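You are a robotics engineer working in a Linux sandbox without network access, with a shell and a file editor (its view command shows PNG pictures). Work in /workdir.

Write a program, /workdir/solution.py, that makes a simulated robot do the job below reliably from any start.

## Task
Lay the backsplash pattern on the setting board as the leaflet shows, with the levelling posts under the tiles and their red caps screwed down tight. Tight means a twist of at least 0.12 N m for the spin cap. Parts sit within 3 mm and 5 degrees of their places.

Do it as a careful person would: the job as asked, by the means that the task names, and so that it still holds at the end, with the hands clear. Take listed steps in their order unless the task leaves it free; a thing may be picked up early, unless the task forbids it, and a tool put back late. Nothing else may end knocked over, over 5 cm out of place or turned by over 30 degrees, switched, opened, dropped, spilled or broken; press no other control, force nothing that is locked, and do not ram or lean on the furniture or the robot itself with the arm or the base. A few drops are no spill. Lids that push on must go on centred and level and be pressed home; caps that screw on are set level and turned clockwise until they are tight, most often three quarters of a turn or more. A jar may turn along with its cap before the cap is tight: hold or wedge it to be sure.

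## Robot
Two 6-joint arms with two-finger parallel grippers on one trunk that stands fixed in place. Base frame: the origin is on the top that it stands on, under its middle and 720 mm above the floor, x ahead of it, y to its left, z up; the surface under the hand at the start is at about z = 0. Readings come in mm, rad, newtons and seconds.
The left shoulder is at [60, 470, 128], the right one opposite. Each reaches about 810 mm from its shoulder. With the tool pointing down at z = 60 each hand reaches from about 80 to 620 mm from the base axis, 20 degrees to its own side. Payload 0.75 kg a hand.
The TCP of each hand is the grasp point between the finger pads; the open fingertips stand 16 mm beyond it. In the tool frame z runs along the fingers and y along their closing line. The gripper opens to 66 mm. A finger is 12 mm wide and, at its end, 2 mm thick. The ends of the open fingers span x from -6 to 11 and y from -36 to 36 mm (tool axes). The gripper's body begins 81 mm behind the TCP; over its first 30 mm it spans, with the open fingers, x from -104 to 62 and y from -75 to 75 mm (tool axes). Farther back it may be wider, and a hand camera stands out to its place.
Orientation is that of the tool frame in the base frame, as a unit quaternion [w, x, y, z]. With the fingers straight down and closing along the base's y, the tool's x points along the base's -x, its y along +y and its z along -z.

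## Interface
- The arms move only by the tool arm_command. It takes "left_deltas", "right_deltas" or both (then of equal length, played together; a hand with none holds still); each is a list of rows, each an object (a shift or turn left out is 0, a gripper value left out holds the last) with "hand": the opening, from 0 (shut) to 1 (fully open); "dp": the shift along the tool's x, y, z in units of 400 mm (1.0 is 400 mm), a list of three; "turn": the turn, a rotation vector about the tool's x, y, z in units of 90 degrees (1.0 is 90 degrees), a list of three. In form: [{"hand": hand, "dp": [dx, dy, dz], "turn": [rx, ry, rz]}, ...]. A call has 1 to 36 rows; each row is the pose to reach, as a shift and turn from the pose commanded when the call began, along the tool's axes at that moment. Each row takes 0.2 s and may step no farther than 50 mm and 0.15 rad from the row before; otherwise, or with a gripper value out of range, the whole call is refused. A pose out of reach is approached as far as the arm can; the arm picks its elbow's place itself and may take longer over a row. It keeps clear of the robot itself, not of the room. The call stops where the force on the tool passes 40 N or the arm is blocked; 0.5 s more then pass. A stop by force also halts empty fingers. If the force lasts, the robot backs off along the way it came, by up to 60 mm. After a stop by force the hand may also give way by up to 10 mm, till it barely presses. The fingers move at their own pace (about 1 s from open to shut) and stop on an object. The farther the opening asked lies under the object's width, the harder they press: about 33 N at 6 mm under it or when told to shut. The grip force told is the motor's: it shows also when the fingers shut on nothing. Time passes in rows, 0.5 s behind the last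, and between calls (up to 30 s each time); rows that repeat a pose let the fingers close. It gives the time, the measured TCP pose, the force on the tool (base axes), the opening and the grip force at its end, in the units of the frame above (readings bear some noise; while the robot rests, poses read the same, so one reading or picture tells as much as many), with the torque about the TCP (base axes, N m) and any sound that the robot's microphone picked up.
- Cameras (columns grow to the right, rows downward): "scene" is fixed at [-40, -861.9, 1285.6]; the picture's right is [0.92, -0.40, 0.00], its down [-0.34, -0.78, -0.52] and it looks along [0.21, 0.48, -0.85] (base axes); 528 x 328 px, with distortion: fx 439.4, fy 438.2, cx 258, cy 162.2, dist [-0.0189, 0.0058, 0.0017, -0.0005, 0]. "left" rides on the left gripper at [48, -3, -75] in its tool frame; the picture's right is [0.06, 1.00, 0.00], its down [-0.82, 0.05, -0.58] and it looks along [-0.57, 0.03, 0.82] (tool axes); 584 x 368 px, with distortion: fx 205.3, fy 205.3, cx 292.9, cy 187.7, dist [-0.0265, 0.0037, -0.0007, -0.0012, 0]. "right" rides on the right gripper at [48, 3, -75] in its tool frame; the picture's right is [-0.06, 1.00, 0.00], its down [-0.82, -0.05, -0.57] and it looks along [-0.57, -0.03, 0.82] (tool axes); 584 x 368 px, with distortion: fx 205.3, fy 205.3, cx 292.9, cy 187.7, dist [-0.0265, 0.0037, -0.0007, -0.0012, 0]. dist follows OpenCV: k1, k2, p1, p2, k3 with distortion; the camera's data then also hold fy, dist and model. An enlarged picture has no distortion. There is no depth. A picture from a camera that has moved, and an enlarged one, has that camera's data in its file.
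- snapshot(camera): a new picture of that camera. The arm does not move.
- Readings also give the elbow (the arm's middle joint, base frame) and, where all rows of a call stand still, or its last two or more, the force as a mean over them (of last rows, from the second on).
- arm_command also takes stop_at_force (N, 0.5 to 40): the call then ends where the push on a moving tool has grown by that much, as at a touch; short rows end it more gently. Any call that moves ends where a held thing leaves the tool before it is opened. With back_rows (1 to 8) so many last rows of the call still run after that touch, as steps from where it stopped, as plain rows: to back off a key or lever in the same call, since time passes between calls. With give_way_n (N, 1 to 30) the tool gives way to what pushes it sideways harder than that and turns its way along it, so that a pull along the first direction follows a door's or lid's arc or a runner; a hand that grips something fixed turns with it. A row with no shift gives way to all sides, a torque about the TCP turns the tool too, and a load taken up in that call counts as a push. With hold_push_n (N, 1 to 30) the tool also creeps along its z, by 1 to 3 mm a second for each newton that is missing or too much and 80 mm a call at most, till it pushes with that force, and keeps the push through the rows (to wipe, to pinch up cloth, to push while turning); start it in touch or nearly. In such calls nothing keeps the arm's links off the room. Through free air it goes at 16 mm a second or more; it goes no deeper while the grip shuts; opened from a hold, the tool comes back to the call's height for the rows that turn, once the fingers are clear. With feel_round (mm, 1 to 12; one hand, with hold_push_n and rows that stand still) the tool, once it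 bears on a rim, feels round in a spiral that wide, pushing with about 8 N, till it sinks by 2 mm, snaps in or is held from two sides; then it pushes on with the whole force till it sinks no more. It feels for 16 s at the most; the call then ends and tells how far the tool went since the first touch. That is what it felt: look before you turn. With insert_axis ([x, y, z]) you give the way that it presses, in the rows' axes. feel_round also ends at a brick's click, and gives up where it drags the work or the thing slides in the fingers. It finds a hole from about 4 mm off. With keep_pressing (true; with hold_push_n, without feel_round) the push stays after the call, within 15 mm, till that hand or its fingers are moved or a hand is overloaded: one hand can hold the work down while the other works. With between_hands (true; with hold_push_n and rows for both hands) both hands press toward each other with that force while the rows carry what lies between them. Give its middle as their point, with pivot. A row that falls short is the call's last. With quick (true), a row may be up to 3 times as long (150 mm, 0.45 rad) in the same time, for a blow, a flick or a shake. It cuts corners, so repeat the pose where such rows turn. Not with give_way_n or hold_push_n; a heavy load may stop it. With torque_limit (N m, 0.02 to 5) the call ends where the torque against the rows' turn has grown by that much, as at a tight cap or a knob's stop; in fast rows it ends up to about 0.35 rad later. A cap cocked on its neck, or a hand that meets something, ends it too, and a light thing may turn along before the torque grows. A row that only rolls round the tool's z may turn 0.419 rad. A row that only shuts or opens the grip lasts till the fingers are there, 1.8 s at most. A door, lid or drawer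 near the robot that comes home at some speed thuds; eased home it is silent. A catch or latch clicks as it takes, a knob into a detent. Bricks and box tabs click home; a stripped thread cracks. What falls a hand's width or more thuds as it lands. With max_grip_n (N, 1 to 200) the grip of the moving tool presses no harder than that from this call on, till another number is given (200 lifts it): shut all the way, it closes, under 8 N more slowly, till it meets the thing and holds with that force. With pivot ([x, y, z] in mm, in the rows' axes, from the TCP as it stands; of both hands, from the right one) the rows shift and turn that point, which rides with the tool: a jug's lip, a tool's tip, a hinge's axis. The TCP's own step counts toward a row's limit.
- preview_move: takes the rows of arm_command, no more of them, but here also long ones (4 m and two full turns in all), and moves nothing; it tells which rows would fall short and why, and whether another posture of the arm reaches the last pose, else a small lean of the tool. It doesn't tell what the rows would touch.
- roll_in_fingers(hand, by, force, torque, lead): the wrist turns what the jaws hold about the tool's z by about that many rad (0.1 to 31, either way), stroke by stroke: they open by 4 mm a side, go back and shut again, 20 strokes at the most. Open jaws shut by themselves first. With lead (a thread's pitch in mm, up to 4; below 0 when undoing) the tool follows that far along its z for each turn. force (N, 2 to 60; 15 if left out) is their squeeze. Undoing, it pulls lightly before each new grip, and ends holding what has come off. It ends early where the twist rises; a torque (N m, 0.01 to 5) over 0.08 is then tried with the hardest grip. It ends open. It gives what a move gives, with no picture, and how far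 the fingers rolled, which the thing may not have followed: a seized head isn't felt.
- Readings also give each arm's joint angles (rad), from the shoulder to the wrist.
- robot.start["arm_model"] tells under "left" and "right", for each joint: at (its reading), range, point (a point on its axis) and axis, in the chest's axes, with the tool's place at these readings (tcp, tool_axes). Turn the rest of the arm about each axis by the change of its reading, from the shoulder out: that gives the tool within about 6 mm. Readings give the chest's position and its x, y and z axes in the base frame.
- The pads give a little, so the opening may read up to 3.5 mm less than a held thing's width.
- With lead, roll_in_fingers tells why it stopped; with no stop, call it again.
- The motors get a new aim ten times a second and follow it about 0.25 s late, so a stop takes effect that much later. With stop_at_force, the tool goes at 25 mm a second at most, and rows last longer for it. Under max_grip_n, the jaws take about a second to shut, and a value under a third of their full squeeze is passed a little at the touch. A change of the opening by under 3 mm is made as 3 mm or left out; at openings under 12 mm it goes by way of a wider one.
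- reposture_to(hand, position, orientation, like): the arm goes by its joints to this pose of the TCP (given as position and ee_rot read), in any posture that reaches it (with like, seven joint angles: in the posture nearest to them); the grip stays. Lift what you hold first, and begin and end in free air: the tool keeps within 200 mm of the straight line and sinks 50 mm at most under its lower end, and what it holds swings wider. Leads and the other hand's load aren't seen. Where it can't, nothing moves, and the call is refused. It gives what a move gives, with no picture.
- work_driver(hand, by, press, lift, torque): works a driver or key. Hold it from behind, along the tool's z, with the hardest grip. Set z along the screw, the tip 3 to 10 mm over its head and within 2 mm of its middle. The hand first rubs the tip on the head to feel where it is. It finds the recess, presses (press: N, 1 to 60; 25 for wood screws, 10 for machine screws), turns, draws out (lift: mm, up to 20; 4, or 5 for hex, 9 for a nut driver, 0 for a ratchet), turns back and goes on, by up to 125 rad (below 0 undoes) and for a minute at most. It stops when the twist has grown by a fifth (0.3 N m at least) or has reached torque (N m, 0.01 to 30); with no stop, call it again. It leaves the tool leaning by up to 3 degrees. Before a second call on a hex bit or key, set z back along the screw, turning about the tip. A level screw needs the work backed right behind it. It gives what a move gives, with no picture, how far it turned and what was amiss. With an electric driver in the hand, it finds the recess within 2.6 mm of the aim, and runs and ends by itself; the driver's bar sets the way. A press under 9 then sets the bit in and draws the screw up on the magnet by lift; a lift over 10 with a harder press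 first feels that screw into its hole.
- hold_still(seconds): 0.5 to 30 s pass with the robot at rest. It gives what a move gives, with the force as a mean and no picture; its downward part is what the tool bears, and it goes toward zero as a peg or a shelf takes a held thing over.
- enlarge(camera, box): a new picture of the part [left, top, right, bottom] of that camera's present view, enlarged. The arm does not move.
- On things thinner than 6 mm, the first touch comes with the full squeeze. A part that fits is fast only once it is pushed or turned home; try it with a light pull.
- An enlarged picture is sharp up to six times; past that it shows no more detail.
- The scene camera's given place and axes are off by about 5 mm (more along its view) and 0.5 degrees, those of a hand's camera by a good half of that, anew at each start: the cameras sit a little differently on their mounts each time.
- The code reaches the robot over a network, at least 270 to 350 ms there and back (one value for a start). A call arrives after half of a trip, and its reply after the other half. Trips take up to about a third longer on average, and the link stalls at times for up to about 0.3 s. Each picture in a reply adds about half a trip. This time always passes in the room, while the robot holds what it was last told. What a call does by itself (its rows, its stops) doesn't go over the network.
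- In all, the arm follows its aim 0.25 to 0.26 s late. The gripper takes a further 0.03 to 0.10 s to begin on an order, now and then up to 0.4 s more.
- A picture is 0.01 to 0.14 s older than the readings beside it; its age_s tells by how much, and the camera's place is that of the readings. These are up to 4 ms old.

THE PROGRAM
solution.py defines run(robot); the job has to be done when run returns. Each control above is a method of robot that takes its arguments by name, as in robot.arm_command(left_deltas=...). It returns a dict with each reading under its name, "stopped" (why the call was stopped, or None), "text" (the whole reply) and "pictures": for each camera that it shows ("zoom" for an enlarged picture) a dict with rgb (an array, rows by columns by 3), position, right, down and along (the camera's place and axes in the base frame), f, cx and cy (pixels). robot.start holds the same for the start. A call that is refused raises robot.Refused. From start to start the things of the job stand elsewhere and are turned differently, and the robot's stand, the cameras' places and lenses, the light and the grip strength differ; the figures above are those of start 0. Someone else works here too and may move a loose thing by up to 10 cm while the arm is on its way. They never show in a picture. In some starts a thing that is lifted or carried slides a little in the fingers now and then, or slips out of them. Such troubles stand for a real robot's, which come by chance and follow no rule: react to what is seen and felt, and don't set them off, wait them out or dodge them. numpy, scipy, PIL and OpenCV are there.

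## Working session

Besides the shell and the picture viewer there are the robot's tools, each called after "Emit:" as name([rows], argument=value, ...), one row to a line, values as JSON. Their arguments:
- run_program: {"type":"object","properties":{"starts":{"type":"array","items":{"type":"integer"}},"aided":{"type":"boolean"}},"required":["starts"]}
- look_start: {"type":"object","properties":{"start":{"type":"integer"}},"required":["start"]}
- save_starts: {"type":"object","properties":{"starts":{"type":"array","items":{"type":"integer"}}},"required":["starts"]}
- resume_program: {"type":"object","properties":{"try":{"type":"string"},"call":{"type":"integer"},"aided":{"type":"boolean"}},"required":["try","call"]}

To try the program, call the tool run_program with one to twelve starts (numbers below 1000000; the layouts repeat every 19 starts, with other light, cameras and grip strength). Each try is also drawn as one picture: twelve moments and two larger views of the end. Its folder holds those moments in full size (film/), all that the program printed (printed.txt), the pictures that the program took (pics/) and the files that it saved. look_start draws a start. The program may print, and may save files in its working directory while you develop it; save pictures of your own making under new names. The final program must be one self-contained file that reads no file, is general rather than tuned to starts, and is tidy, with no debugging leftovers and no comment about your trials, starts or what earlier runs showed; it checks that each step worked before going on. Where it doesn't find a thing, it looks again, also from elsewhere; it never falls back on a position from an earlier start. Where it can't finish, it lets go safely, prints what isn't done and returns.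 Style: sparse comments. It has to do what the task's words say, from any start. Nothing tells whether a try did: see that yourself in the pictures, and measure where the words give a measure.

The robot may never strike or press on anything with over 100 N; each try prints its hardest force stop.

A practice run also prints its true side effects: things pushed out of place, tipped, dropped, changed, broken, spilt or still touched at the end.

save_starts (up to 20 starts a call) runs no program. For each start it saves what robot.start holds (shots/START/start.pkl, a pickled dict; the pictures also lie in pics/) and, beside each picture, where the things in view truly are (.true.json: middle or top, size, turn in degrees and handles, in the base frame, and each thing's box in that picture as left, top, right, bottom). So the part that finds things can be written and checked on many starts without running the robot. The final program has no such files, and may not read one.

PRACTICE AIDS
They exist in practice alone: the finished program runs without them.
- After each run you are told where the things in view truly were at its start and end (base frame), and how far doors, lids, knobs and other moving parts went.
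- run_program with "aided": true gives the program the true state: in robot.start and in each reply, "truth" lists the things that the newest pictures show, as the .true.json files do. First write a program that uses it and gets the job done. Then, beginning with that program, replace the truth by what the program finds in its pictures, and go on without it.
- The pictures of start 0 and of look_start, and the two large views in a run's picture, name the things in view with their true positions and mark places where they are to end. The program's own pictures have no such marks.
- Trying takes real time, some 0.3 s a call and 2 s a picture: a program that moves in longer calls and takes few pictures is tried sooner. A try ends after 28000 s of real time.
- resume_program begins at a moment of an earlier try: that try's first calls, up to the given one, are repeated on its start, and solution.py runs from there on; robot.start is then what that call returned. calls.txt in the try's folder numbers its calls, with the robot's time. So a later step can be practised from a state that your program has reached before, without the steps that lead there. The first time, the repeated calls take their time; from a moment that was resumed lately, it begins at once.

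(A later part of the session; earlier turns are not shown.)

```bash
cd /workdir; cat src/10_geom.py src/20_arm.py src/30_shapes.py
```

```text
import copy

import cv2
import numpy as np
from scipy import ndimage
from scipy.optimize import least_squares
from scipy.spatial import ConvexHull
from scipy.spatial.transform import Rotation

UP = np.array([0.0, 0.0, 1.0])


# ---------------------------------------------------------------- poses

def rot(axis, angle):
    c, s = np.cos(angle), np.sin(angle)
    i, j = (axis + 1) % 3, (axis + 2) % 3
    R = np.eye(3)
    R[i, i] = R[j, j] = c
    R[j, i], R[i, j] = s, -s
    return R


def pose(R=None, p=(0, 0, 0)):
    T = np.eye(4)
    if R is not None:
        T[:3, :3] = R
    T[:3, 3] = p
    return T


def flat(x, y, z=0.0, yaw=0.0):
    return pose(rot(2, yaw), (x, y, z))


def inv(T):
    return pose(T[:3, :3].T, -T[:3, :3].T @ T[:3, 3])


def apply(T, X):
    return np.asarray(X, float) @ T[:3, :3].T + T[:3, 3]


def twist(v):
    return pose(Rotation.from_rotvec(v[3:]).as_matrix(), v[:3])


def untwist(T):
    return np.r_[T[:3, 3], Rotation.from_matrix(T[:3, :3]).as_rotvec()]


def raised(T, dz):
    return flat(0, 0, dz) @ T


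def yaw_of(T):
    return np.arctan2(T[1, 0], T[0, 0])


def tilt_of(T):
    return np.arccos(np.clip(T[2, 2], -1, 1))


def wrap(angle, period=2 * np.pi):
    return (angle + period / 2) % period - period / 2


def pointing_down(p, yaw=0.0, lean=0.0):
    """Tool pose; the camera looks along yaw and a positive lean takes the wrist backwards."""
    return pose(rot(2, yaw) @ rot(1, -lean) @ np.diag([-1.0, 1.0, -1.0]), p)


# ---------------------------------------------------------------- arms

SIDE = {'left': -1, 'right': 1}
UPPER_ARM, FOREARM, HAND = np.array([59.55, 0.0, 300.0]), 300.0, 199.8
OPEN = 66.0
FRICTION = np.array([2.8, 11.0, 5.5, 2.5, 3.0, 3.0]) * 1e-3
STICTION = np.array([4.5, 14.0, 8.0, 4.5, 4.5, 4.5]) * 1e-3
SAG = np.array([0.0, -8.0, 0.0, 0.0, 0.0, 0.0]) * 1e-3


def shoulder(name):
    return np.array([60.0, -470.0 * SIDE[name], 128.0])


def forward(name, q):
    s = SIDE[name]
    base = rot(2, s * q[0])
    fore = base @ rot(1, q[1] + q[2])
    R = fore @ rot(2, s * q[3]) @ rot(1, q[4]) @ rot(2, s * q[5])
    return pose(R, shoulder(name) + base @ rot(1, q[1]) @ UPPER_ARM + fore[:, 2] * FOREARM + R[:, 2] * HAND)


def inverse(name, T, bend=0.2):
    """Joint angles for a tool pose, or None; bend is the least bend of the elbow."""
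    s = SIDE[name]
    w = T[:3, 3] - T[:3, 2] * HAND - shoulder(name)
    upper, crank = np.linalg.norm(UPPER_ARM), np.arctan2(UPPER_ARM[0], UPPER_ARM[2])
    c = (w @ w - upper ** 2 - FOREARM ** 2) / (2 * upper * FOREARM)
    if not -0.9 < c < np.cos(bend):
        return None
    e = np.arccos(c)
    turn = np.arctan2(w[1], w[0])
    lift = np.arctan2(np.hypot(w[0], w[1]), w[2]) - np.arctan2(FOREARM * np.sin(e), upper + FOREARM * np.cos(e))
    M = (rot(2, turn) @ rot(1, lift + e)).T @ T[:3, :3]
    return np.array([s * turn, lift - crank, e + crank, s * np.arctan2(M[1, 2], M[0, 2]),
                     np.arccos(np.clip(M[2, 2], -1, 1)), s * np.arctan2(M[2, 1], -M[2, 0])])


class Arm:
    """One arm. Poses are true ones: the readings with the calibrated base and joint offsets applied."""

    def __init__(self, robot, name):
        self.robot, self.name = robot, name
        self.base, self.offset = np.eye(4), np.zeros(6)
        self.lag = np.zeros(6)
        self.read(robot.start)
        self.told_mount = inv(forward(name, self.q)) @ camera_pose(robot.start['pictures'][name])
        self.mount = self.told_mount.copy()
        self.wide = View(robot.start['pictures'][name], self)

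    def read(self, reply):
        self.q = np.delete(reply[self.name + '_joint angles'], 2)
        self.opening = reply[self.name + '_opening']
        self.force = np.array(reply[self.name + '_contact_force'])
        self.reply = reply

    def tool_at(self, q):
        return self.base @ forward(self.name, q + self.offset)

    @property
    def tool(self):
        return self.tool_at(self.q)

    def joints(self, T, bend=0.3):
        q = inverse(self.name, inv(self.base) @ T, bend)
        if q is None:
            return None
        q = q - self.offset
        within = abs(q[0]) < 2.6 and -1.5 < q[1] < 1.17 and abs(q[3]) < 1.6 and 0.35 < q[4] < 2.14 and abs(q[5]) < 2.98
        return q if within else None

    def command(self, aims, hand=None, **options):
        """Plays aims (joint angles of the motors) as rows from the present aim."""
        origin = inv(forward(self.name, self.q + self.lag + SAG))
        rows = []
        for q in aims:
            step = untwist(origin @ forward(self.name, q + SAG))
            rows.append({'dp': (step[:3] / 400).tolist(), 'turn': (step[3:] / (np.pi / 2)).tolist()})
            if hand is not None:
                rows[-1]['hand'] = float(np.clip(hand / OPEN, 0, 1))
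        self.read(self.robot.arm_command(**{self.name + '_deltas': rows}, **options))
        cut = self.reply['stopped'] is not None or 'out of reach' in self.reply['text']
        self.lag = np.zeros(6) if cut else aims[-1] - self.q
        return not cut

    def follow(self, path, free=True, **options):
        """Follows joint angles, leading each joint by its friction in the way that it has to go."""
        before, lead, aims = self.q, self.lag, []
        for i, q in enumerate(path):
            ahead = path[min(i + 2, len(path) - 1)] - before
            lead = np.where(np.abs(ahead) > 1.1e-3, np.sign(ahead) * FRICTION, np.clip(lead, -FRICTION, FRICTION))
            aims.append(q + lead)
            before = q
        start = self.q
        done = self.command(aims, **options)
        if done and free:
            moved = (self.q - start) * np.sign(lead) > 2.5e-3
            self.lag = np.where(moved | (np.abs(self.q - start) > 0.03), lead, np.clip(self.lag, -FRICTION, FRICTION))
        return done

    def path(self, start, goal, speed):
        """Eased joint path that swings round the shoulder with the tool's radius and height blended evenly."""
        centre = shoulder(self.name)
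        ends = [forward(self.name, q + self.offset)[:3, 3] - centre for q in (start, goal)]
        ends = np.array([(np.hypot(p[0], p[1]), np.arctan2(p[1], p[0]), p[2]) for p in ends])

        def at(t):
            q = start + (goal - start) * t
            r, a, z = ends[0] + (ends[1] - ends[0]) * t
            T = pose(forward(self.name, q + self.offset)[:3, :3], centre + (r * np.cos(a), r * np.sin(a), z))
            exact = inverse(self.name, T, 0.15)
            return q if exact is None else q + wrap(exact - self.offset - q)

        marks = [forward(self.name, at(t)) for t in np.linspace(0, 1, 9)]
        steps = np.array([untwist(inv(a) @ b) for a, b in zip(marks, marks[1:])])
        size = 8 * max(np.linalg.norm(steps[:, :3], axis=1).max() / speed, np.linalg.norm(steps[:, 3:], axis=1).max() / 0.115)
        pace = np.r_[0.5, np.ones(max(int(np.ceil(size)) - 1, 0)), 0.5, 0.2, 0.05]
        return [at(t) for t in np.cumsum(pace) / pace.sum()]

    def move(self, T, speed=34.0, **options):
        goal = self.joints(T, 0.2)
        if goal is None:
            raise Trouble('a pose is out of reach')
        path = self.path(self.q, goal, speed)
        while path:
            count = len(path) if len(path) <= 26 else min(26, len(path) - 5)
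            if not self.follow(path[:count], **options):
                return False
            path = path[count:]
        return True

    def miss(self, T):
        tool = self.tool
        return np.r_[T[:3, 3] - tool[:3, 3], Rotation.from_matrix(T[:3, :3] @ tool[:3, :3].T).as_rotvec()]

    def nudge(self, change):
        """Moves some joints by a little and eases the pull on the others, so that they stay stuck."""
        way = np.sign(change)
        stuck = np.where(way * self.lag > FRICTION, np.abs(self.lag) + 1.5e-3, 0)
        lead = np.where(way == 0, 0.5 * self.lag, way * np.max([np.abs(change) + FRICTION, STICTION, stuck], axis=0))
        start = self.q
        done = self.command([self.q + lead] * 2)
        self.lag = np.where((self.q - start) * way > 1.4e-3, way * FRICTION, self.lag)
        return done

    def settle(self, T, across=0.5, height=0.8, tries=8, exact=False):
        """Closes in on T: with the large joints as far as friction lets them, the rest with the wrist."""
        for turn in range(tries + 1):
            if exact:
                self.look()
            error = self.miss(T)
            J = np.stack([self.miss(self.tool_at(self.q + d)) / 1e-4 for d in np.eye(6) * 1e-4], 1)
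            change = np.linalg.solve(J, error)
            if np.hypot(*error[:2]) < across and abs(error[2]) < height and np.abs(error[3:]).max() < 0.015:
                return True
            coarse = np.where(np.abs(change) > 3e-3, change, 0) * (1, 1, 1, 0, 0, 0)
            if abs(error[2] - J[2] @ coarse) > 0.8 * height:
                coarse[2] += (error[2] - J[2] @ coarse) / J[2, 2]
            rest = error - J @ coarse
            fine = np.linalg.solve(J[[0, 1, 5], 3:], rest[[0, 1, 5]])
            fine = np.where(np.abs(fine) > (3e-3 * across, 3e-3 * across, 5e-3), fine, 0)
            if turn == tries or not self.nudge(np.r_[coarse[:3], fine]):
                break
        return False

    def grip(self, width, **options):
        self.command([self.q + self.lag], hand=width, **options)

    def look(self, box=None):
        if box is None:
            picture = self.robot.snapshot(camera=self.name)['pictures'][self.name]
        else:
            picture = self.robot.enlarge(camera=self.name, box=[int(round(b)) for b in box])['pictures']['zoom']
        q = inverse(self.name, camera_pose(picture) @ inv(self.told_mount), 0.02)
        if q is not None and np.abs(wrap(q - self.q)).max() < 0.05:
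            self.lag = self.lag - wrap(q - self.q)
            self.q = self.q + wrap(q - self.q)
        return View(picture, self)


class Trouble(Exception):
    pass


def camera_pose(picture):
    u, _, vt = np.linalg.svd(np.c_[picture['right'], picture['down'], picture['along']])
    return pose(u @ vt, picture['position'])


# ---------------------------------------------------------------- shapes

class Solid:
    """A convex body with points strung along its edges."""

    def __init__(self, corners, gap=2.5, crease=0.55):
        self.corners = np.array(corners, float)
        hull = ConvexHull(self.corners)
        self.planes = np.unique(hull.equations.round(5), axis=0)
        points, ways, faces, lengths = [], [], [], []
        for i, simplex in enumerate(hull.simplices):
            for k, j in enumerate(hull.neighbors[i]):
                if j < i or hull.equations[i, :3] @ hull.equations[j, :3] > 0.9999:
                    continue
                a, b = self.corners[np.delete(simplex, k)]
                length = np.linalg.norm(b - a)
                count = max(1, int(round(length / gap)))
                for t in (np.arange(count) + 0.5) / count:
                    points.append(a + (b - a) * t)
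                    ways.append((b - a) / length)
                    faces.append(hull.equations[[i, j], :3])
                    lengths.append(length / count)
        self.points, self.ways, self.faces = np.array(points), np.array(ways), np.array(faces)
        self.sharp = (self.faces[:, 0] * self.faces[:, 1]).sum(1) < np.cos(crease)

    def hides(self, eye, X, grow=0.0):
        """Whether the body lies between the eye and the points (all in its own frame)."""
        start = self.planes[:, :3] @ eye + self.planes[:, 3] - grow
        rate = (X - eye) @ self.planes[:, :3].T
        t = -start / np.where(np.abs(rate) < 1e-9, 1e-9, rate)
        enter = np.where(rate < 0, t, 0).max(1)
        leave = np.where(rate >= 0, t, 1).min(1)
        return enter < np.minimum(leave, 1)


def box(x, y, z0, z1):
    return [(a * x / 2, b * y / 2, z) for a in (-1, 1) for b in (-1, 1) for z in (z0, z1)]


def turned(profile, sides=32):
    angles = np.arange(sides) * 2 * np.pi / sides
    return [(r * np.cos(a), r * np.sin(a), z) for r, z in profile for a in angles]


class Shape:
    """A part as convex solids. Its frame has z up from the middle of its foot; the fingers close along y."""

    def __init__(self, name, solids, size, period):
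        self.name, self.solids, self.size, self.period = name, solids, np.array(size, float), period

    def edges(self, eye):
        """Points, directions and outline flags of the edges seen from the eye."""
        found = []
        for solid in self.solids:
            front = np.einsum('nkc,nc->nk', solid.faces, eye - solid.points) > 0
            outline = front[:, 0] != front[:, 1]
            seen = outline | (front.all(1) & solid.sharp)
            for other in self.solids:
                if other is not solid:
                    seen &= ~other.hides(eye, solid.points, -0.15)
                    outline &= ~other.hides(eye, eye + (solid.points - eye) * 3)
            found.append((solid.points[seen], solid.ways[seen], outline[seen]))
        return [np.concatenate(column) for column in zip(*found)]

    def hides(self, eye, X, grow=0.0):
        return np.any([solid.hides(eye, X, grow) for solid in self.solids], axis=0)


def trim_corners():
    arc = [(9 * np.cos(a), 11 + 9 * np.sin(a)) for a in np.linspace(0, np.pi, 15)]
    return [(x, y, z) for x in (-63.75, 63.75) for y, z in arc + [(-9, 0), (9, 0)]]


def glaze(x, y):
    return Solid(box(x, y, 4, 11) + box(x - 2, y - 2, 12, 12)[::2], 2.0, 1.0)


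LONG = Shape('long tile', [glaze(101, 48)], (101, 48, 12), np.pi)
SQUARE = Shape('square tile', [glaze(48, 48)], (48, 48, 12), np.pi / 2)
TRIM = Shape('pencil trim', [Solid(trim_corners(), 2.0)], (127.5, 18, 20), np.pi)
POST = Shape('levelling post', [Solid(box(24, 30, 0, 2.1), 1.2), Solid(box(16.3, 3.7, 2.1, 10.7) + box(8, 2.1, 13.7, 13.7)[::2], 2.5),
                                Solid(turned([(2, 13.7), (2, 35.3), (1.3, 36.2)], 12), 1.5, 1.0)], (24, 30, 36.2), np.pi)
CAP = Shape('spin cap', [Solid(turned([(19, 0), (19, 2.7), (13.5, 10.9)], 64), 2.5, 1.2),
                         Solid(turned([(13.2, 10.9), (13.2, 30)], 40), 2.0), Solid(turned([(2.45, 30), (2.45, 30.1)], 16))], (38, 38, 30), 0.0)


def finger(side, opening, grow=0.0):
    """Corners of a finger's hull in the tool frame."""
    sections = ((16 + grow, -3.2, 8.5, 0, 2), (-20, -9, 24, 0, 13), (-58, -16, 40, 0, 27))
    return np.array([(x, side * (opening / 2 + y), z) for z, x0, x1, y0, y1 in sections
                     for x in (x0 - grow, x1 + grow) for y in (y0 - grow, y1 + grow)])
```

```bash
cd /workdir; cat src/40_view.py src/45_board.py src/50_calib.py src/55_parts.py
```

```text
# ---------------------------------------------------------------- pictures

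class View:
    """A picture of a hand camera with the arm's joint angles at that moment."""

    def __init__(self, picture, arm):
        self.arm, self.q, self.opening = arm, arm.q.copy(), arm.opening
        self.rgb = np.asarray(picture['rgb'])[..., :3]
        self.height, self.width = self.rgb.shape[:2]
        self.focal = np.array([picture['f'], picture.get('fy') or picture['f']])
        self.centre = np.array([picture['cx'], picture['cy']])
        self.dist = np.zeros(5) if picture.get('dist') is None else np.array(picture['dist'], float)
        r, g, b = np.moveaxis(np.log(self.rgb.astype(np.float32) + 20), -1, 0)
        self.colour = np.dstack([(r + g + b) / 3, r - g, b - g])
        self.warmth = r - b
        self.locate()

    def locate(self):
        self.tool = self.arm.tool_at(self.q)
        self.camera = self.tool @ self.arm.mount
        self.eye = self.camera[:3, 3]

    def project(self, X):
        """Pixels of points given in the camera's frame."""
        z = np.maximum(X[..., 2], 1e-3)
        x, y = X[..., 0] / z, X[..., 1] / z
        k1, k2, p1, p2, k3 = self.dist
        r = np.minimum(x * x + y * y, 4.0)
        g = 1 + r * (k1 + r * (k2 + r * k3))
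        bent = [x * g + 2 * p1 * x * y + p2 * (r + 2 * x * x), y * g + p1 * (r + 2 * y * y) + 2 * p2 * x * y]
        return np.stack(bent, -1) * self.focal + self.centre

    def pixels(self, X):
        return self.project(apply(inv(self.camera), X))

    def inside(self, uv, margin=0.0):
        return ((uv >= margin) & (uv <= (self.width - 1 - margin, self.height - 1 - margin))).all(-1)

    def clear(self, blockers=(), grow=1.0):
        """Mask of the pixels that neither the fingers nor the blockers (shape, pose) cover."""
        mask = np.ones((self.height, self.width), np.uint8)
        bodies = [apply(self.tool, finger(side, self.opening, grow)) for side in (-1, 1)]
        for shape, T in blockers:
            for solid in shape.solids:
                middle = solid.corners.mean(0)
                bodies.append(apply(T, solid.corners + grow * np.sign((solid.corners - middle).round(2))))
        for corners in bodies:
            local = apply(inv(self.camera), corners)
            local = local[local[:, 2] > 4]
            if len(local) > 2:
                outline = cv2.convexHull(np.clip(self.project(local), -2e4, 2e4).astype(np.float32))
                cv2.fillConvexPoly(mask, outline.round().astype(np.int32), 0)
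        return mask


def sample(image, uv, nearest=False):
    grid = uv.reshape(-1, uv.shape[-2], 2).astype(np.float32)
    mode, border = (cv2.INTER_NEAREST, cv2.BORDER_CONSTANT) if nearest else (cv2.INTER_LINEAR, cv2.BORDER_REPLICATE)
    return cv2.remap(image, grid, None, mode, borderMode=border).reshape(uv.shape[:-1] + image.shape[2:])


def frame_at(view, X, ways):
    """Pixels of edge points with the edges' directions and normals in the picture."""
    uv = view.pixels(X)
    along = view.pixels(X + 0.1 * ways) - uv
    along /= np.linalg.norm(along, axis=1, keepdims=True) + 1e-12
    return uv, along, along[:, ::-1] * (-1, 1)


class Marks:
    """Points of a model, each with the places along its normal where the picture shows an edge."""

    def __init__(self, view, points, normals, places, weights, unit):
        self.view, self.points, self.normals = view, points, normals
        self.places, self.weights, self.unit = places, weights, unit

    def misses(self, T):
        """Distances to the edges in mm, for the model at T."""
        at = (self.view.pixels(apply(T, self.points)) * self.normals).sum(1)
        return (at[:, None] - self.places) / self.unit[:, None]

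    def slopes(self, T):
        here = self.misses(T)[:, 0]
        return np.stack([(self.misses(T @ twist(d))[:, 0] - here) / d.sum() for d in np.diag([0.01] * 3 + [1e-4] * 3)], 1)

    def matches(self, T, width):
        """The likeliest edge of each point: its distance and weight."""
        misses = self.misses(T)
        weights = self.weights / (1 + (misses / width) ** 2) ** 2
        rows, best = np.arange(len(misses)), weights.argmax(1)
        return misses[rows, best], weights[rows, best]


def adjust(marks, T, prior, spread, width, rounds=3, noise=0.6):
    """Moves the model onto its marks; spread tells how far it may lie from the prior in its own axes."""
    for _ in range(rounds):
        H = np.diag(1 / np.square(spread))
        g = H @ untwist(inv(prior) @ T)
        for m in marks:
            J = m.slopes(T)
            miss, weight = m.matches(T, width)
            H = H + J.T @ (J * weight[:, None]) / noise ** 2
            g = g + J.T @ (weight * miss) / noise ** 2
        T = T @ twist(-np.linalg.solve(H, g))
    return T


def spread(across, height, tilt, turn):
    return np.r_[across, across, height, np.radians([tilt, tilt, turn])]


def edge_marks(view, T, points, ways, middle, reach, clear, judge, choices=3):
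    """Finds colour steps within reach mm of the model's edges; judge(inner, outer, index) rates each by its two sides."""
    X = apply(T, points)
    uv, along, normal = frame_at(view, X, ways @ T[:3, :3].T)
    normal = normal * np.sign(((uv - view.pixels(apply(T, middle))) * normal).sum(1) + 1e-9)[:, None]
    depth = apply(inv(view.camera), X)[:, 2]
    keep = np.nonzero((depth > 20) & view.inside(uv, 2) & (sample(clear, uv, True) > 0))[0]
    if len(keep) < 5:
        return None
    uv, along, normal, unit = uv[keep], along[keep], normal[keep], view.focal[0] / depth[keep]
    step = max(0.5, np.median(unit) / 8)
    count = int(reach * np.median(unit) / step) + 8
    k = np.arange(-count, count + 1)
    line = uv[:, None] + normal[:, None] * (k * step)[:, None]
    profile = np.mean([sample(view.colour, line + along[:, None] * d * step) for d in (-4, -2, 0, 2, 4)], axis=0)
    slope = np.linalg.norm(ndimage.gaussian_filter1d(profile, 1.5, axis=1, order=1) * (1, 1.3, 1.3), axis=2)
    usable = ndimage.minimum_filter1d(sample(clear, line, True), 5, axis=1, mode='constant') > 0
    peak = (slope >= np.roll(slope, 1, 1)) & (slope > np.roll(slope, -1, 1)) & usable
    peak[:, :6] = peak[:, -6:] = False
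    floor = 2.0 * np.median(slope) + 0.006
    rating = peak * slope ** 2 / (slope ** 2 + floor ** 2)
    smooth = ndimage.uniform_filter1d(profile, 3, axis=1)
    rating = rating * judge(np.roll(smooth, 5, 1), np.roll(smooth, -5, 1), keep)
    rows, best = np.arange(len(keep))[:, None], np.argsort(-rating, axis=1)[:, :choices]
    before, at, after = (slope[rows, np.clip(best + d, 0, 2 * count)] for d in (-1, 0, 1))
    fine = np.clip((after - before) / np.maximum(4 * at - 2 * before - 2 * after, 1e-9), -0.5, 0.5)
    places = (uv * normal).sum(1)[:, None] + (k[best] + fine) * step
    return Marks(view, points[keep], normal, places, rating[rows, best], unit)


def search(marks, T, limits, width=0.6, samples=500, rounds=7):
    """Best small motion of the model onto its marks, by sampling ever more narrowly."""
    rng = np.random.default_rng(0)
    slopes = np.concatenate([m.slopes(T) for m in marks]).astype(np.float32)
    misses = np.concatenate([m.misses(T) for m in marks]).astype(np.float32)
    weights = np.concatenate([m.weights for m in marks]).astype(np.float32)
    some = slice(None, None, max(1, len(slopes) // 150))
    slopes, misses, weights = slopes[some], misses[some], weights[some]
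    elite, size = np.zeros((1, 6)), np.array(limits)
    for _ in range(rounds):
        moves = np.r_[elite, elite[rng.integers(len(elite), size=samples)] + rng.normal(size=(samples, 6)) * size]
        blur = max(width, 0.3 * np.sqrt(np.mean(np.square(slopes @ np.diag(size)).sum(1))))
        gaps = (moves.astype(np.float32) @ slopes.T)[..., None] + misses
        scores = (weights / (1 + (gaps / blur) ** 2)).max(2).mean(1) - 0.004 * np.square(moves / limits).sum(1)
        elite, size = moves[np.argsort(-scores)[:12]], size * 0.55
    return T @ twist(elite[0])

# ---------------------------------------------------------------- board

BED_HEIGHT = 22.0
BOARD_SIZE = np.array([216.0, 298.0])
ROW_RIBS = (-91, -38, 15, 68, 91)
CROSS_RIBS = ((-132.5, -79.5, 26.5, 132.5), (-132.5, -26.5, 79.5, 132.5), (-132.5, -26.5, 26.5, 132.5), (-132.5, 0, 132.5))
RIB_WIDTH, RIB_HEIGHT = 2.5, 3.5
RECESSES = ((-38, 53), (-38, -106), (15, -53))


def rib_points(step=4.0):
    points, ways = [], []
    for i, x in enumerate(ROW_RIBS):
        joints = np.concatenate(CROSS_RIBS[max(i - 1, 0):i + 1])
        for y in np.arange(-128, 128.1, step):
            if np.abs(joints - y).min() > 5 and not any(x == a and abs(y - b) < 18 for a, b in RECESSES):
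                points.append((x, y, RIB_HEIGHT / 2))
                ways.append((0, 1, 0))
    for i, ribs in enumerate(CROSS_RIBS):
        for y in ribs:
            for x in np.arange(ROW_RIBS[i] + 7, ROW_RIBS[i + 1] - 6, step):
                points.append((x, y, RIB_HEIGHT / 2))
                ways.append((1, 0, 0))
    return np.array(points, float), np.array(ways, float)


RIBS, RIB_WAYS = rib_points()


def seek_board(view, cell=2.5):
    """Rough pose of the board and a score, by matching the ribs' pattern in a top view."""
    xs, ys = np.arange(0, 700, cell), np.arange(-500, 500, cell)
    X = np.dstack(np.meshgrid(xs, ys, [BED_HEIGHT], indexing='ij'))
    uv = view.pixels(X)
    seen = view.inside(uv) & (apply(inv(view.camera), X)[..., 2] > 10)
    top = sample(cv2.GaussianBlur(view.warmth, (0, 0), 0.7), uv)
    top = np.clip(cv2.morphologyEx(top, cv2.MORPH_TOPHAT, np.ones((5, 5), np.uint8)) - 0.08, 0, 0.25) * seen
    top = cv2.GaussianBlur(top.astype(np.float32), (0, 0), 1.3)
    found = []
    for yaw in np.radians(np.arange(-24, 25, 2.0)):
        for scale in (0.94, 1.0, 1.06):
            pattern = np.zeros((141, 141), np.float32)
            cells = np.round(RIBS @ rot(2, yaw).T * scale / cell).astype(int) + 70
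            np.add.at(pattern, (cells[:, 0], cells[:, 1]), 1)
            pattern = cv2.GaussianBlur(pattern, (0, 0), 1) - cv2.GaussianBlur(pattern, (0, 0), 5)
            match = cv2.filter2D(top, -1, pattern, borderType=cv2.BORDER_CONSTANT)
            i, j = np.unravel_index(match.argmax(), match.shape)
            found.append((match[i, j], xs[i], ys[j], yaw))
    score, x, y, yaw = max(found)
    return flat(x, y, BED_HEIGHT, yaw), score


def rib_marks(view, T, reach, clear):
    """Finds the orange ribs within about reach mm of where the board at T would show them."""
    X = apply(T, RIBS)
    uv, along, normal = frame_at(view, X, RIB_WAYS @ T[:3, :3].T)
    foot = np.cross(RIB_WAYS, UP) * RIB_WIDTH
    flanks = np.stack([((view.pixels(apply(T, RIBS + d)) - uv) * normal).sum(1)
                       for d in (foot - UP * RIB_HEIGHT / 2, -foot - UP * RIB_HEIGHT / 2, UP * RIB_HEIGHT / 2)], 1)
    step = np.maximum(np.ptp(flanks, axis=1) / 2, 1.5) / 4
    middle = (flanks.max(1) + flanks.min(1)) / 2
    shown = np.all([sample(clear, uv + normal * (middle + d * step)[:, None], True) > 0 for d in (-5, 0, 5)], axis=0)
    keep = np.nonzero(shown & (apply(inv(view.camera), X)[:, 2] > 20))[0]
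    if len(keep) < 5:
        return None
    uv, along, normal, step, middle = uv[keep], along[keep], normal[keep], step[keep], middle[keep]
    count = int(reach * 2) + 12
    k = np.arange(-count, count + 1)
    line = uv[:, None] + normal[:, None] * (middle[:, None] + k * step[:, None])[..., None]
    profile = np.mean([sample(view.warmth, line + (along * d * step[:, None])[:, None]) for d in (-3, -1.5, 0, 1.5, 3)], axis=0)
    smooth = ndimage.uniform_filter1d(profile, 3, axis=1)
    ground = np.maximum(np.roll(smooth, 9, 1), np.roll(smooth, -9, 1))
    within = view.inside(line)
    ridge = (ndimage.uniform_filter1d(smooth, 7, axis=1) - ground) * np.roll(within, 10, 1) * np.roll(within, -10, 1)
    ridge[:, :11] = ridge[:, -11:] = 0
    rows, best = np.arange(len(keep)), (ridge * (1 - 0.3 * (k / count) ** 2)).argmax(1)
    strength, near = ridge[rows, best], np.arange(-8, 9)
    mass = profile[rows[:, None], np.clip(best[:, None] + near, 0, 2 * count)] - (ground[rows, best] + 0.3 * strength)[:, None]
    mass = np.clip(mass, 0, 0.4 * np.abs(strength)[:, None]) + 1e-9
    places = (uv * normal).sum(1) + (k[best] + mass @ near / mass.sum(1)) * step
    good = strength > max(0.08, 0.3 * np.percentile(strength, 80))
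    return Marks(view, RIBS[keep], normal, places[:, None], good[:, None] * 1.0, 1.8 * step)


def fit_board(view, prior, limits, reaches=(4, 3, 2), blockers=()):
    """Pose of the board in one view, with the count and the share of the rib points that agree with it."""
    clear, T, marks = view.clear(blockers), prior, None
    for reach in reaches:
        marks = rib_marks(view, T, reach, clear)
        if marks is None:
            return prior, 0, 0.0
        T = adjust([marks], T, prior, limits, max(0.35, reach / 4), 4)
    agree = (np.abs(marks.misses(T)) < 0.6) & (marks.weights > 0)
    return T, int(agree.sum()), agree.mean()

# ---------------------------------------------------------------- calibration

# Shift from the board's middle, height, yaw and lean of the right hand; mirrored for the left.
CALIBRATION = ((-20, -40, 200, 0, 0), (-110, -70, 150, 0, 0.5), (-50, -70, 105, -0.4, -0.25), (-10, -20, 140, -1.5, 0),
               (0, -60, 110, 0.8, 0), (30, -50, 140, 2.5, 0.25), (-10, -150, 160, 1.4, 0.45), (10, -290, 210, 1.6, 0.55))


def mirrored(arm, x, y, z, yaw=0.0, lean=0.0):
    """A pose given for the right hand, for either hand."""
    s = SIDE[arm.name]
    return pointing_down((x, s * y, z), s * yaw, lean)


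def within_reach(arm, T, bend=0.45):
    """The pose drawn toward the arm's shoulder as far as needed."""
    back = (shoulder(arm.name) - T[:3, 3]) * (1, 1, 0)
    for share in np.arange(0, 0.6, 0.01):
        nearer = flat(*(back * share)) @ T
        if arm.joints(nearer, bend) is not None:
            return nearer
    return None


class Sighting:
    """The board's pose in the frame of a view's camera, with a matrix that weighs errors in it."""

    def __init__(self, view):
        self.view = view
        guess, _ = seek_board(view)
        T, count, share = fit_board(view, guess, spread(50, 50, 10, 10), (14, 10, 6, 4, 3, 2))
        self.good = count >= 100 and share > 0.65
        if self.good:
            marks = rib_marks(view, T, 2, view.clear())
            J, weight = marks.slopes(T), marks.matches(T, 0.5)[1]
            doubt = 0.36 * np.linalg.inv(J.T @ (J * weight[:, None])) + np.diag([0.15] * 3 + [6e-4] * 3) ** 2
            self.board, self.whiten = inv(view.camera) @ T, np.linalg.inv(np.linalg.cholesky(doubt))


def calibrate(arm, sightings):
    """Fits the arm's joint offsets and camera mount; returns the board's pose as that arm reckons it."""
    first = sightings[0].view.camera @ sightings[0].board
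    level = flat(first[0, 3], first[1, 3], BED_HEIGHT, yaw_of(first))
    loose = np.r_[spread(50, 6, 0.4, 6), spread(4, 6, 0.4, 0.4), 1e-5, 0.02, 0.02, 0.06, 0.06, 0.06]

    def unpack(x):
        x = x * loose
        arm.mount, arm.offset = arm.told_mount @ twist(x[6:12]), x[12:]
        return level @ twist(x[:6])

    def errors(x):
        board = unpack(x)
        seen = [forward(arm.name, s.view.q + arm.offset) @ arm.mount @ s.board for s in sightings]
        return np.concatenate([s.whiten @ untwist(inv(T) @ board) for s, T in zip(sightings, seen)] + [x])

    return unpack(least_squares(errors, np.zeros(18), loss='soft_l1', f_scale=1.5).x)

# ---------------------------------------------------------------- parts

def face_colour(view, shape, T, clear):
    """Median colour of the part's middle as the view shows it, or None."""
    grid = np.dstack(np.meshgrid(np.linspace(-0.3, 0.3, 9), np.linspace(-0.3, 0.3, 9), [0.07 if shape is POST else 0.95])).reshape(-1, 3)
    uv = view.pixels(apply(T, grid * shape.size))
    shown = sample(clear, uv, True) > 0
    return np.median(sample(view.colour, uv)[shown], axis=0) if shown.sum() >= 5 else None


def likeness(colours, own):
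    gap = colours - own
    return np.exp(-0.5 * (np.square(gap[..., 1:]).sum(-1) / (0.1 + 0.3 * np.hypot(*own[1:])) ** 2 + (gap[..., 0] / 0.6) ** 2))


def part_marks(view, shape, T, reach, clear):
    own = face_colour(view, shape, T, clear)
    if own is None:
        return None
    points, ways, outline = shape.edges(apply(inv(T), view.eye))

    def judge(inner, outer, index):
        fits = 0.25 + 0.75 * np.clip(0.3 + 1.5 * (likeness(inner, own) - likeness(outer, own)), 0, 1)
        return np.where(outline[index, None], fits, 0.4)

    return edge_marks(view, T, points, ways, shape.size * UP / 2, reach, clear, judge)


def fit_part(views, shape, prior, limits, blockers=()):
    """Pose of a part near the prior and the share of its edges that the views confirm."""
    masks = [view.clear(blockers) for view in views]
    T, marks = prior, []
    for reach in (2.5 * max(limits[:2]) + 0.7 * limits[5] * shape.size[0] + 1, 2.0, 1.2):
        marks = [m for m in (part_marks(v, shape, T, reach, c) for v, c in zip(views, masks)) if m is not None]
        if not marks:
            return prior, 0.0
        width = max(0.35, 0.8 / np.median(np.concatenate([m.unit for m in marks])))
        if reach > 2:
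            T = search(marks, T, limits, 1.5 * width)
        T = adjust(marks, T, prior, limits, width * (2 if reach > 2 else 1), noise=2 * width)
    found = np.concatenate([m.matches(T, 2 * width)[1] for m in marks])
    return T, np.mean(found > 0.2)
```

```bash
cd /workdir; cat src/60_survey.py src/70_plan.py src/75_pattern.py
```

```text
# ---------------------------------------------------------------- survey

KINDS = {'post': POST, 'trim': TRIM, 'green': LONG, 'white': LONG, 'orange': SQUARE, 'blue': SQUARE, 'cap': CAP}
STOCK = {'post': 3, 'trim': 2, 'green': 3, 'white': 3, 'orange': 2, 'blue': 1, 'cap': 3}
# Brightness, red and blue of the parts against the table's.
COLOURS = {'post': (-0.03, 0.06, -0.07), 'trim': (-0.11, -0.24, 0.28), 'green': (0.22, -0.04, -0.29), 'white': (0.5, 0.06, -0.07),
           'orange': (0.0, 0.6, -0.47), 'blue': (-0.07, -0.27, 0.29), 'cap': (-0.22, 0.9, -0.18)}

BOARD = Shape('board', [Solid(box(*BOARD_SIZE, -BED_HEIGHT, 0), 500)], (*BOARD_SIZE, BED_HEIGHT), np.pi)
EASEL_FRONT, EASEL_SLOPE = 230.0, 1.85
EASEL = Shape('leaflet', [Solid([(EASEL_FRONT + x, y, z - BED_HEIGHT) for y in (-215, 215)
                                 for x, z in ((0, 0), (205, 0), (205, 205 * EASEL_SLOPE))], 500)], (1, 1, 1), 0)
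ARM_FOOT = Shape('arm foot', [Solid(turned([(r, 0), (r, z)], 16), 500) for r, z in ((108, 22), (66, 78), (52, 170))], (1, 1, 1), 0)
MAST = Shape('mast', [Solid(turned([(62, 0), (62, 50)], 16), 500), Solid(turned([(40, 0), (40, 600)], 16), 500)], (1, 1, 1), 0)


def fixtures(board):
    return [(BOARD, board), (EASEL, board), (MAST, np.eye(4))] + [(ARM_FOOT, flat(*shoulder(name)[:2])) for name in SIDE]


class Part:
    def __init__(self, kind, T, score=1.0):
        self.kind, self.shape, self.pose, self.score = kind, KINDS[kind], T, score
        self.failed, self.tries = set(), 0

    @property
    def at(self):
        return self.pose[:2, 3]

    def covers(self, xy, margin=10.0):
        return (np.abs(apply(inv(self.pose), [*xy, self.pose[2, 3]])[:2]) < self.shape.size[:2] / 2 + margin).all()


class Grid:
    """A top view's cells over a rectangle of the table."""

    def __init__(self, low, high, cell):
        self.low, self.cell = np.array(low, float), cell
        self.xy = np.dstack(np.meshgrid(*(np.arange(a, b, cell) for a, b in zip(low, high)), indexing='ij'))
        self.shape = self.xy.shape[:2]

    def fill(self, image, corners, value):
        cells = (corners[:, :2] - self.low)[:, ::-1] / self.cell
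        cv2.fillConvexPoly(image, (cv2.convexHull(cells.astype(np.float32)) * 16).round().astype(np.int32), value, shift=4)

    def cover(self, things):
        image = np.zeros(self.shape, np.uint8)
        for shape, T in things:
            for solid in shape.solids:
                self.fill(image, apply(T, solid.corners), 1)
        return image > 0


def ramp(value, low, high):
    return np.clip((value - low) / (high - low), 0, 1)


def colour_share(kind, colour):
    """How well colours, taken against the table's, fit a kind of part."""
    light, red, blue = np.moveaxis(colour, -1, 0)
    if kind == 'white':
        return ramp(light, 0.1, 0.3) * ramp(blue, -0.24, -0.16) * ramp(blue - red, 0.1, 0.0)
    if kind == 'green':
        return ramp(-blue - 1.5 * np.maximum(red, 0), 0.08, 0.2)
    if kind == 'orange':
        return ramp(red, 0.15, 0.35) * ramp(-blue - 0.45 * red, -0.05, 0.05)
    if kind == 'cap':
        return ramp(red, 0.2, 0.45) * ramp(-blue - 0.45 * red, 0.05, -0.05)
    return ramp(blue - red, 0.05, 0.2)


def top_view(views, grid, height, fixed):
    """Colours at a height above the table, taken against the table's own, and where they are known."""
    X = np.dstack([grid.xy, np.full(grid.shape, height)])
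    free = ~grid.cover(fixed)
    total, weights = np.zeros(X.shape, np.float32), np.zeros(grid.shape, np.float32)
    for view in views:
        local = apply(inv(view.camera), X)
        uv, distance = view.project(local), np.linalg.norm(local, axis=2)
        seen = (sample(view.clear(fixed, 2.0), uv, True) > 0) & (local[..., 2] > 40) & (distance < 2.2 * view.eye[2]) & free
        if seen.sum() > 500:
            colour = sample(view.colour, uv)
            weight = seen * (300 / distance) ** 6
            total += (colour - np.median(colour[seen][::7], axis=0)) * weight[..., None]
            weights += weight
    colour, known = total / (weights[..., None] + 1e-9), weights > 0
    coarse = ndimage.median_filter(colour[::8, ::8], size=(13, 13, 1), mode='nearest')
    return (colour - cv2.resize(coarse, grid.shape[::-1])) * known[..., None], known


def outline_box(grid, size, yaw, grow=0.0):
    half = int(np.hypot(*size[:2]) / 2 / grid.cell) + 8
    xy = np.dstack(np.mgrid[-half:half + 1, -half:half + 1]) * grid.cell @ rot(2, yaw)[:2, :2]
    return np.abs(xy) - size[:2] / 2 - grow


def peaks(grid, scores, yaws, floor, count):
    best, found = cv2.GaussianBlur(scores.max(0), (0, 0), 1.0), []
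    while len(found) < count and best.max() > floor:
        i, j = np.unravel_index(best.argmax(), best.shape)
        found.append((flat(*grid.xy[i, j], 0, yaws[scores[:, i, j].argmax()]), best[i, j]))
        best[np.linalg.norm(grid.xy - grid.xy[i, j], axis=2) < 20] = 0
    return found


def coloured_spots(kind, grid, colour):
    shape, share = KINDS[kind], colour_share(kind, colour).astype(np.float32)
    yaws = np.arange(0, shape.period, np.radians(7.5)) if shape.period else [0.0]
    scores = []
    for yaw in yaws:
        outside = outline_box(grid, shape.size, yaw)
        outside = outside.max(2) if shape.period else np.linalg.norm(outside + shape.size[:2] / 2, axis=2) - 15
        inner, rim = outside < -1, np.abs(outside - (6 if shape.period else 16)) < 3
        scores.append(cv2.filter2D(share, -1, (inner / inner.sum() - rim / rim.sum()).astype(np.float32)))
    return peaks(grid, np.array(scores), yaws, 0.3, 2 * STOCK[kind] + 3)


def post_spots(grid, colour, free):
    """Places where straight edges frame a plate of the post's size."""
    slopes = [cv2.Sobel(cv2.GaussianBlur(colour * (1, 2, 2), (0, 0), 0.7), -1, *d, scale=0.125) for d in ((0, 1), (1, 0))]
    power = (slopes[0] ** 2 + slopes[1] ** 2).sum(2)
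    yaws, scores = np.radians(np.arange(0, 180, 10)), []
    for yaw in yaws:
        outside, score = outline_box(grid, POST.size, yaw), 0
        for axis, way in enumerate(rot(2, yaw)[:2, :2].T):
            facing = ((slopes[0] * way[0] + slopes[1] * way[1]) ** 2).sum(2)
            side = (np.abs(outside[..., axis]) < 1.2) & (outside[..., 1 - axis] < -1)
            edge = (2 * facing - power) / (power + 0.02 ** 2) * free
            score = score + cv2.filter2D(edge.astype(np.float32), -1, (side / side.sum() / 2).astype(np.float32))
        scores.append(score * free)
    return peaks(grid, np.array(scores), yaws, 0.15, 9)


def nearest_views(views, T, blockers, count=3):
    middle = apply(T, [[0, 0, 10]])
    shown = [v for v in views if apply(inv(v.camera), middle)[0, 2] > 40 and sample(v.clear(blockers, 4.0), v.pixels(middle), True)[0]]
    return sorted(shown, key=lambda v: np.linalg.norm(v.eye - middle))[:count]


def distinct(candidates, floor):
    parts = []
    for part in sorted(candidates, key=lambda part: -part.score):
        if part.score > floor and not any(part.covers(other.at) or other.covers(part.at) for other in parts):
            parts.append(part)
    return parts


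def find_parts(views, grid, fixed):
    """The loose parts that the views show, likeliest first, and the cells that the views cover."""
    colour, known = top_view(views, grid, 12.0, fixed)
    found = []
    for kind, shape in KINDS.items():
        for T, score in coloured_spots(kind, grid, colour) if shape is not POST else ():
            limits = spread(2, 0.5, 0.1, 4) if shape.period else spread(4, 0.5, 0.1, 0.1)
            T, share = fit_part(nearest_views(views, T, fixed), shape, T, limits, fixed)
            found.append(Part(kind, T, score * (share if shape.period else 0.5 + 0.5 * share)))
    parts, posts = distinct(found, 0.3), []
    colour, known = top_view(views, grid, 2.0, fixed)
    taken = ndimage.binary_dilation(grid.cover([(p.shape, p.pose) for p in parts]), iterations=4)
    for T, score in post_spots(grid, colour, ndimage.binary_erosion(known, iterations=2) & ~taken):
        middle = colour[np.linalg.norm(grid.xy - T[:2, 3], axis=2) < 11]
        grey = ramp(np.linalg.norm(np.median(middle, axis=0)[1:] - COLOURS['post'][1:]), 0.12, 0.05)
        shaded = 0.5 + 0.5 * ramp(np.percentile(middle[:, 0], 5), 0.0, -0.1)
        if grey > 0:
            near = nearest_views(views, T, fixed)
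            fits = [fit_part(near, POST, T @ flat(0, 0, 0, turn), spread(2, 0.5, 0.1, 5), fixed) for turn in (0, np.pi / 2)]
            T, share = max(fits, key=lambda fit: fit[1])
            posts.append(Part('post', T, 2 * score * share * grey * shaded))
    return parts + distinct(posts, 0.2), known

# ---------------------------------------------------------------- planning

FINGERTIPS = np.array([2.7, 0.0, 16.0])
LEANS = (0.0, 0.12, -0.12, 0.24, -0.24, 0.36, -0.36, 0.48, 0.6)
HOVER = 46.0
# Width between the fingers, height of the fingertips, and the places along the part where it may be taken.
HOLDS = {LONG: (48.0, 6.0, (0, 18, -18, 34, -34)), SQUARE: (48.0, 6.0, (0, 12, -12)), TRIM: (18.0, 6.0, (0, 25, -25, 48, -48)),
         CAP: (26.4, 16.0, (-FINGERTIPS[0],)), POST: (3.7, 4.5, (0,))}


def block(x, y, z, step=12.0):
    return np.stack(np.meshgrid(*(np.linspace(a, b, int((b - a) / step) + 2) for a, b in (x, y)), z), -1).reshape(-1, 3)


# Rail, bracket, camera and wrist of the gripper.
BODY = np.concatenate([block((-18, 18), (-75, 75), (-73, -101)), block((-118, -35), (-22, 22), (-97, -140)),
                       block((38, 62), (-9, 9), (-73, -95)), block((-40, 40), (-40, 40), (-130, -220), 30.0)])


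def finger_points(opening):
    sections = np.array([(16, -3.2, 8.5, 2), (-20, -16, 21, 13), (-45, -26, 29, 21), (-70, -22, 24, 23)], float)
    rings = np.r_[np.linspace(*sections[:2], 10), np.linspace(*sections[1:3], 4), sections[3:]]
    return np.array([(x, side * (opening / 2 + y), z) for z, x0, x1, thick in rings
                     for side in (-1, 1) for y in (0, thick) for x in np.linspace(x0, x1, 5)])


def underside(shape):
    half = shape.size[:2] / 2
    return block((-half[0], half[0]), (-half[1], half[1]), (0.0,), 7.0)


class Terrain(Grid):
    """Heights of all that stands on the table."""

    def __init__(self, board, things):
        super().__init__((-200, -950), (950, 950), 2.0)
        solids = [apply(T, solid.corners) for shape, T in things if shape is not EASEL for solid in shape.solids]
        height = np.zeros(self.shape, np.float32)
        for corners in sorted(solids, key=lambda corners: corners[:, 2].max()):
            self.fill(height, corners, float(corners[:, 2].max()))
        depth = (self.xy - board[:2, 3]) @ board[:2, 0] - EASEL_FRONT
        height = np.where(self.cover([(EASEL, board)]), 10 + EASEL_SLOPE * depth, height).astype(np.float32)
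        self.grown = {margin: cv2.dilate(height, cv2.getStructuringElement(cv2.MORPH_ELLIPSE, (margin + 1,) * 2)) for margin in (2, 8, 16)}
        self.grown[-2] = cv2.erode(height, np.ones((3, 3), np.uint8))

    def room(self, points, margin):
        """Least height of the points over whatever lies within margin mm of them."""
        i, j = np.clip(np.round((points[:, :2] - self.low) / self.cell).astype(int), 0, np.array(self.shape) - 1).T
        return (points[:, 2] - self.grown[margin][i, j]).min()


class Grasp:
    """An arm's way to hold a part that lies at a pose; tool is the hand's pose in the part's frame."""

    def __init__(self, shape, way, pose):
        self.shape, self.way, self.pose = shape, way, pose
        self.arm, shift, lean = way
        self.width, height, _ = HOLDS[shape]
        self.tool = pointing_down((shift, 0, height + 3 * abs(lean)), 0, lean) @ flat(*-FINGERTIPS)
        self.opening, self.cost = self.width, abs(shift) / 12 + 12 * lean ** 2 + 2 * abs(lean)


def ways_to_hold(arms, shape, leans=LEANS):
    return [(arm, shift, lean) for arm in arms for shift in HOLDS[shape][2] for lean in leans]


def grasps(shape, T, terrain, ways, laying=False):
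    """The cheapest grasp of a part at T, for each way to hold it that can be reached and leaves room."""
    # Play of the fingers, margin round them and what that costs.
    fits = ((4, 2, 0.0),) if laying else ((14, 8, 0.0), (14, 2, 1.5), (8, 2, 3.0), (7, -2, 12.0))
    fingers = [finger_points(HOLDS[shape][0] + play) for play, _, _ in fits]
    found = {}
    for way in ways:
        if np.linalg.norm(T[:2, 3] - shoulder(way[0].name)[:2]) > 660 + 230 * abs(way[2]):
            continue
        for turn in np.arange(0, 2 * np.pi - 0.01, shape.period or np.pi / 8):
            grasp = Grasp(shape, way, T @ flat(0, 0, 0, turn))
            tool = grasp.pose @ grasp.tool
            high = grasp.arm.joints(raised(tool, HOVER), 0.35)
            low = None if high is None else grasp.arm.joints(tool)
            if low is None or terrain.room(apply(tool, BODY), 8) < 6:
                continue
            fit = next((fit for fit, points in zip(fits, fingers) if terrain.room(apply(tool, points), fit[1]) > 0.4), None)
            if fit is not None:
                grasp.opening += fit[0]
                grasp.cost += fit[2] + 3 * (terrain.room(apply(tool, BODY), 16) < 14)
                grasp.cost += 4 * max(0.85 - high[2], 0) + 0.08 * low[5] ** 2 + 2 * max(abs(low[5]) - 2.6, 0)
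                if way not in found or grasp.cost < found[way].cost:
                    found[way] = grasp
    return found


def best_pair(takes, gives):
    pairs = [(takes[way].cost + gives[way].cost, takes[way], gives[way]) for way in takes if way in gives]
    return min(pairs, key=lambda pair: pair[0], default=(np.inf, None, None))


def cheapest(found, count):
    return sorted(found, key=lambda way: found[way].cost)[:count]


def best_relay(shape, takes, gives, terrain):
    """Cost and first leg of the best way to put a part down on a free spot and take it up anew."""
    if not takes or not gives:
        return np.inf, None, None
    ends = [shoulder(cheapest(found, 1)[0][0].name)[:2] for found in (takes, gives)]
    spots = np.dstack(np.meshgrid(np.arange(110, 560, 12), np.arange(-420, 421, 12))).reshape(-1, 2)
    spots = spots[np.argsort(np.max([np.abs(np.linalg.norm(spots - end, axis=1) - 400) for end in ends], axis=0))]
    footprint, best, tried = underside(shape), (np.inf, None, None), 0
    for spot in spots:
        if terrain.room(np.array([[*spot, 1.0]]), 16) < 0:
            continue
        for yaw in np.arange(0, shape.period or 0.1, np.pi / 12):
            T = flat(*spot, 0, yaw)
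            if terrain.room(apply(T, footprint), 8) >= 0:
                cost, take, give = best_pair(takes, grasps(shape, T, terrain, cheapest(takes, 5)))
                if cost < best[0]:
                    cost += best_pair(grasps(shape, T, terrain, cheapest(gives, 6)), gives)[0]
                    best = min(best, (cost + (terrain.room(apply(T, footprint), 16) < 0), take, give), key=lambda pair: pair[0])
                tried += 1
        if tried > (150 if best[1] else 2000):
            break
    return best


def route(arm, goal, terrain, load=()):
    """Poses that lead the hand to the goal clear of the terrain; load holds the points of what it carries."""
    low = np.r_[finger_points(arm.opening), np.reshape(load, (-1, 3))]

    def room(T):
        return min(terrain.room(apply(T, low), 8), terrain.room(apply(T, BODY), 16) - 4)

    def drawn(T, height, share):
        T = flat(*((shoulder(arm.name) - T[:3, 3]) * (share, share, 0))) @ raised(T, max(height - T[2, 3], 0))
        return within_reach(arm, T, 0.3)

    start = arm.tool
    enough = min(12.0, room(start) - 2, room(goal) - 2)
    for height, share in [(0, 0)] + [(height, share) for share in (0, 0.15, 0.3, -0.5) for height in (85, 105, 130, 170, 230)]:
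        stops = [drawn(start, height, share), drawn(goal, height, share)]
        if any(T is None for T in stops):
            continue
        stops = [T for T, end in zip(stops, (start, goal)) if np.linalg.norm(T[:3, 3] - end[:3, 3]) > 3] + [goal]
        joints = [arm.q] + [arm.joints(T, 0.2) for T in stops]
        if all(q is not None for q in joints) and all(
                room(arm.tool_at(q)) >= enough for a, b in zip(joints, joints[1:]) for q in arm.path(a, b, 10.0)):
            return stops
    raise Trouble('no free way for the %s hand' % arm.name)

# The leaflet's steps: kind of part and its place on the board.
PATTERN = ([('post', x, y) for x, y in RECESSES]
           + [('trim', 79.5, 66.25), ('trim', 79.5, -66.25)]
           + [('green', 41.5, 79.5), ('orange', 41.5, 0.0), ('white', 41.5, -79.5)]
           + [('blue', -11.5, 106.0), ('white', -11.5, 26.5), ('green', -11.5, -79.5)]
           + [('white', -64.5, 79.5), ('green', -64.5, -26.5), ('orange', -64.5, -106.0)]
           + [('cap', x, y) for x, y in RECESSES])
SEAT_HEIGHT = {'post': -3.0, 'cap': 12.0}


def seat(kind, x, y):
    """A part's final pose in the board's frame."""
    return flat(x, y, SEAT_HEIGHT.get(kind, 0.0), np.pi / 2)
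```

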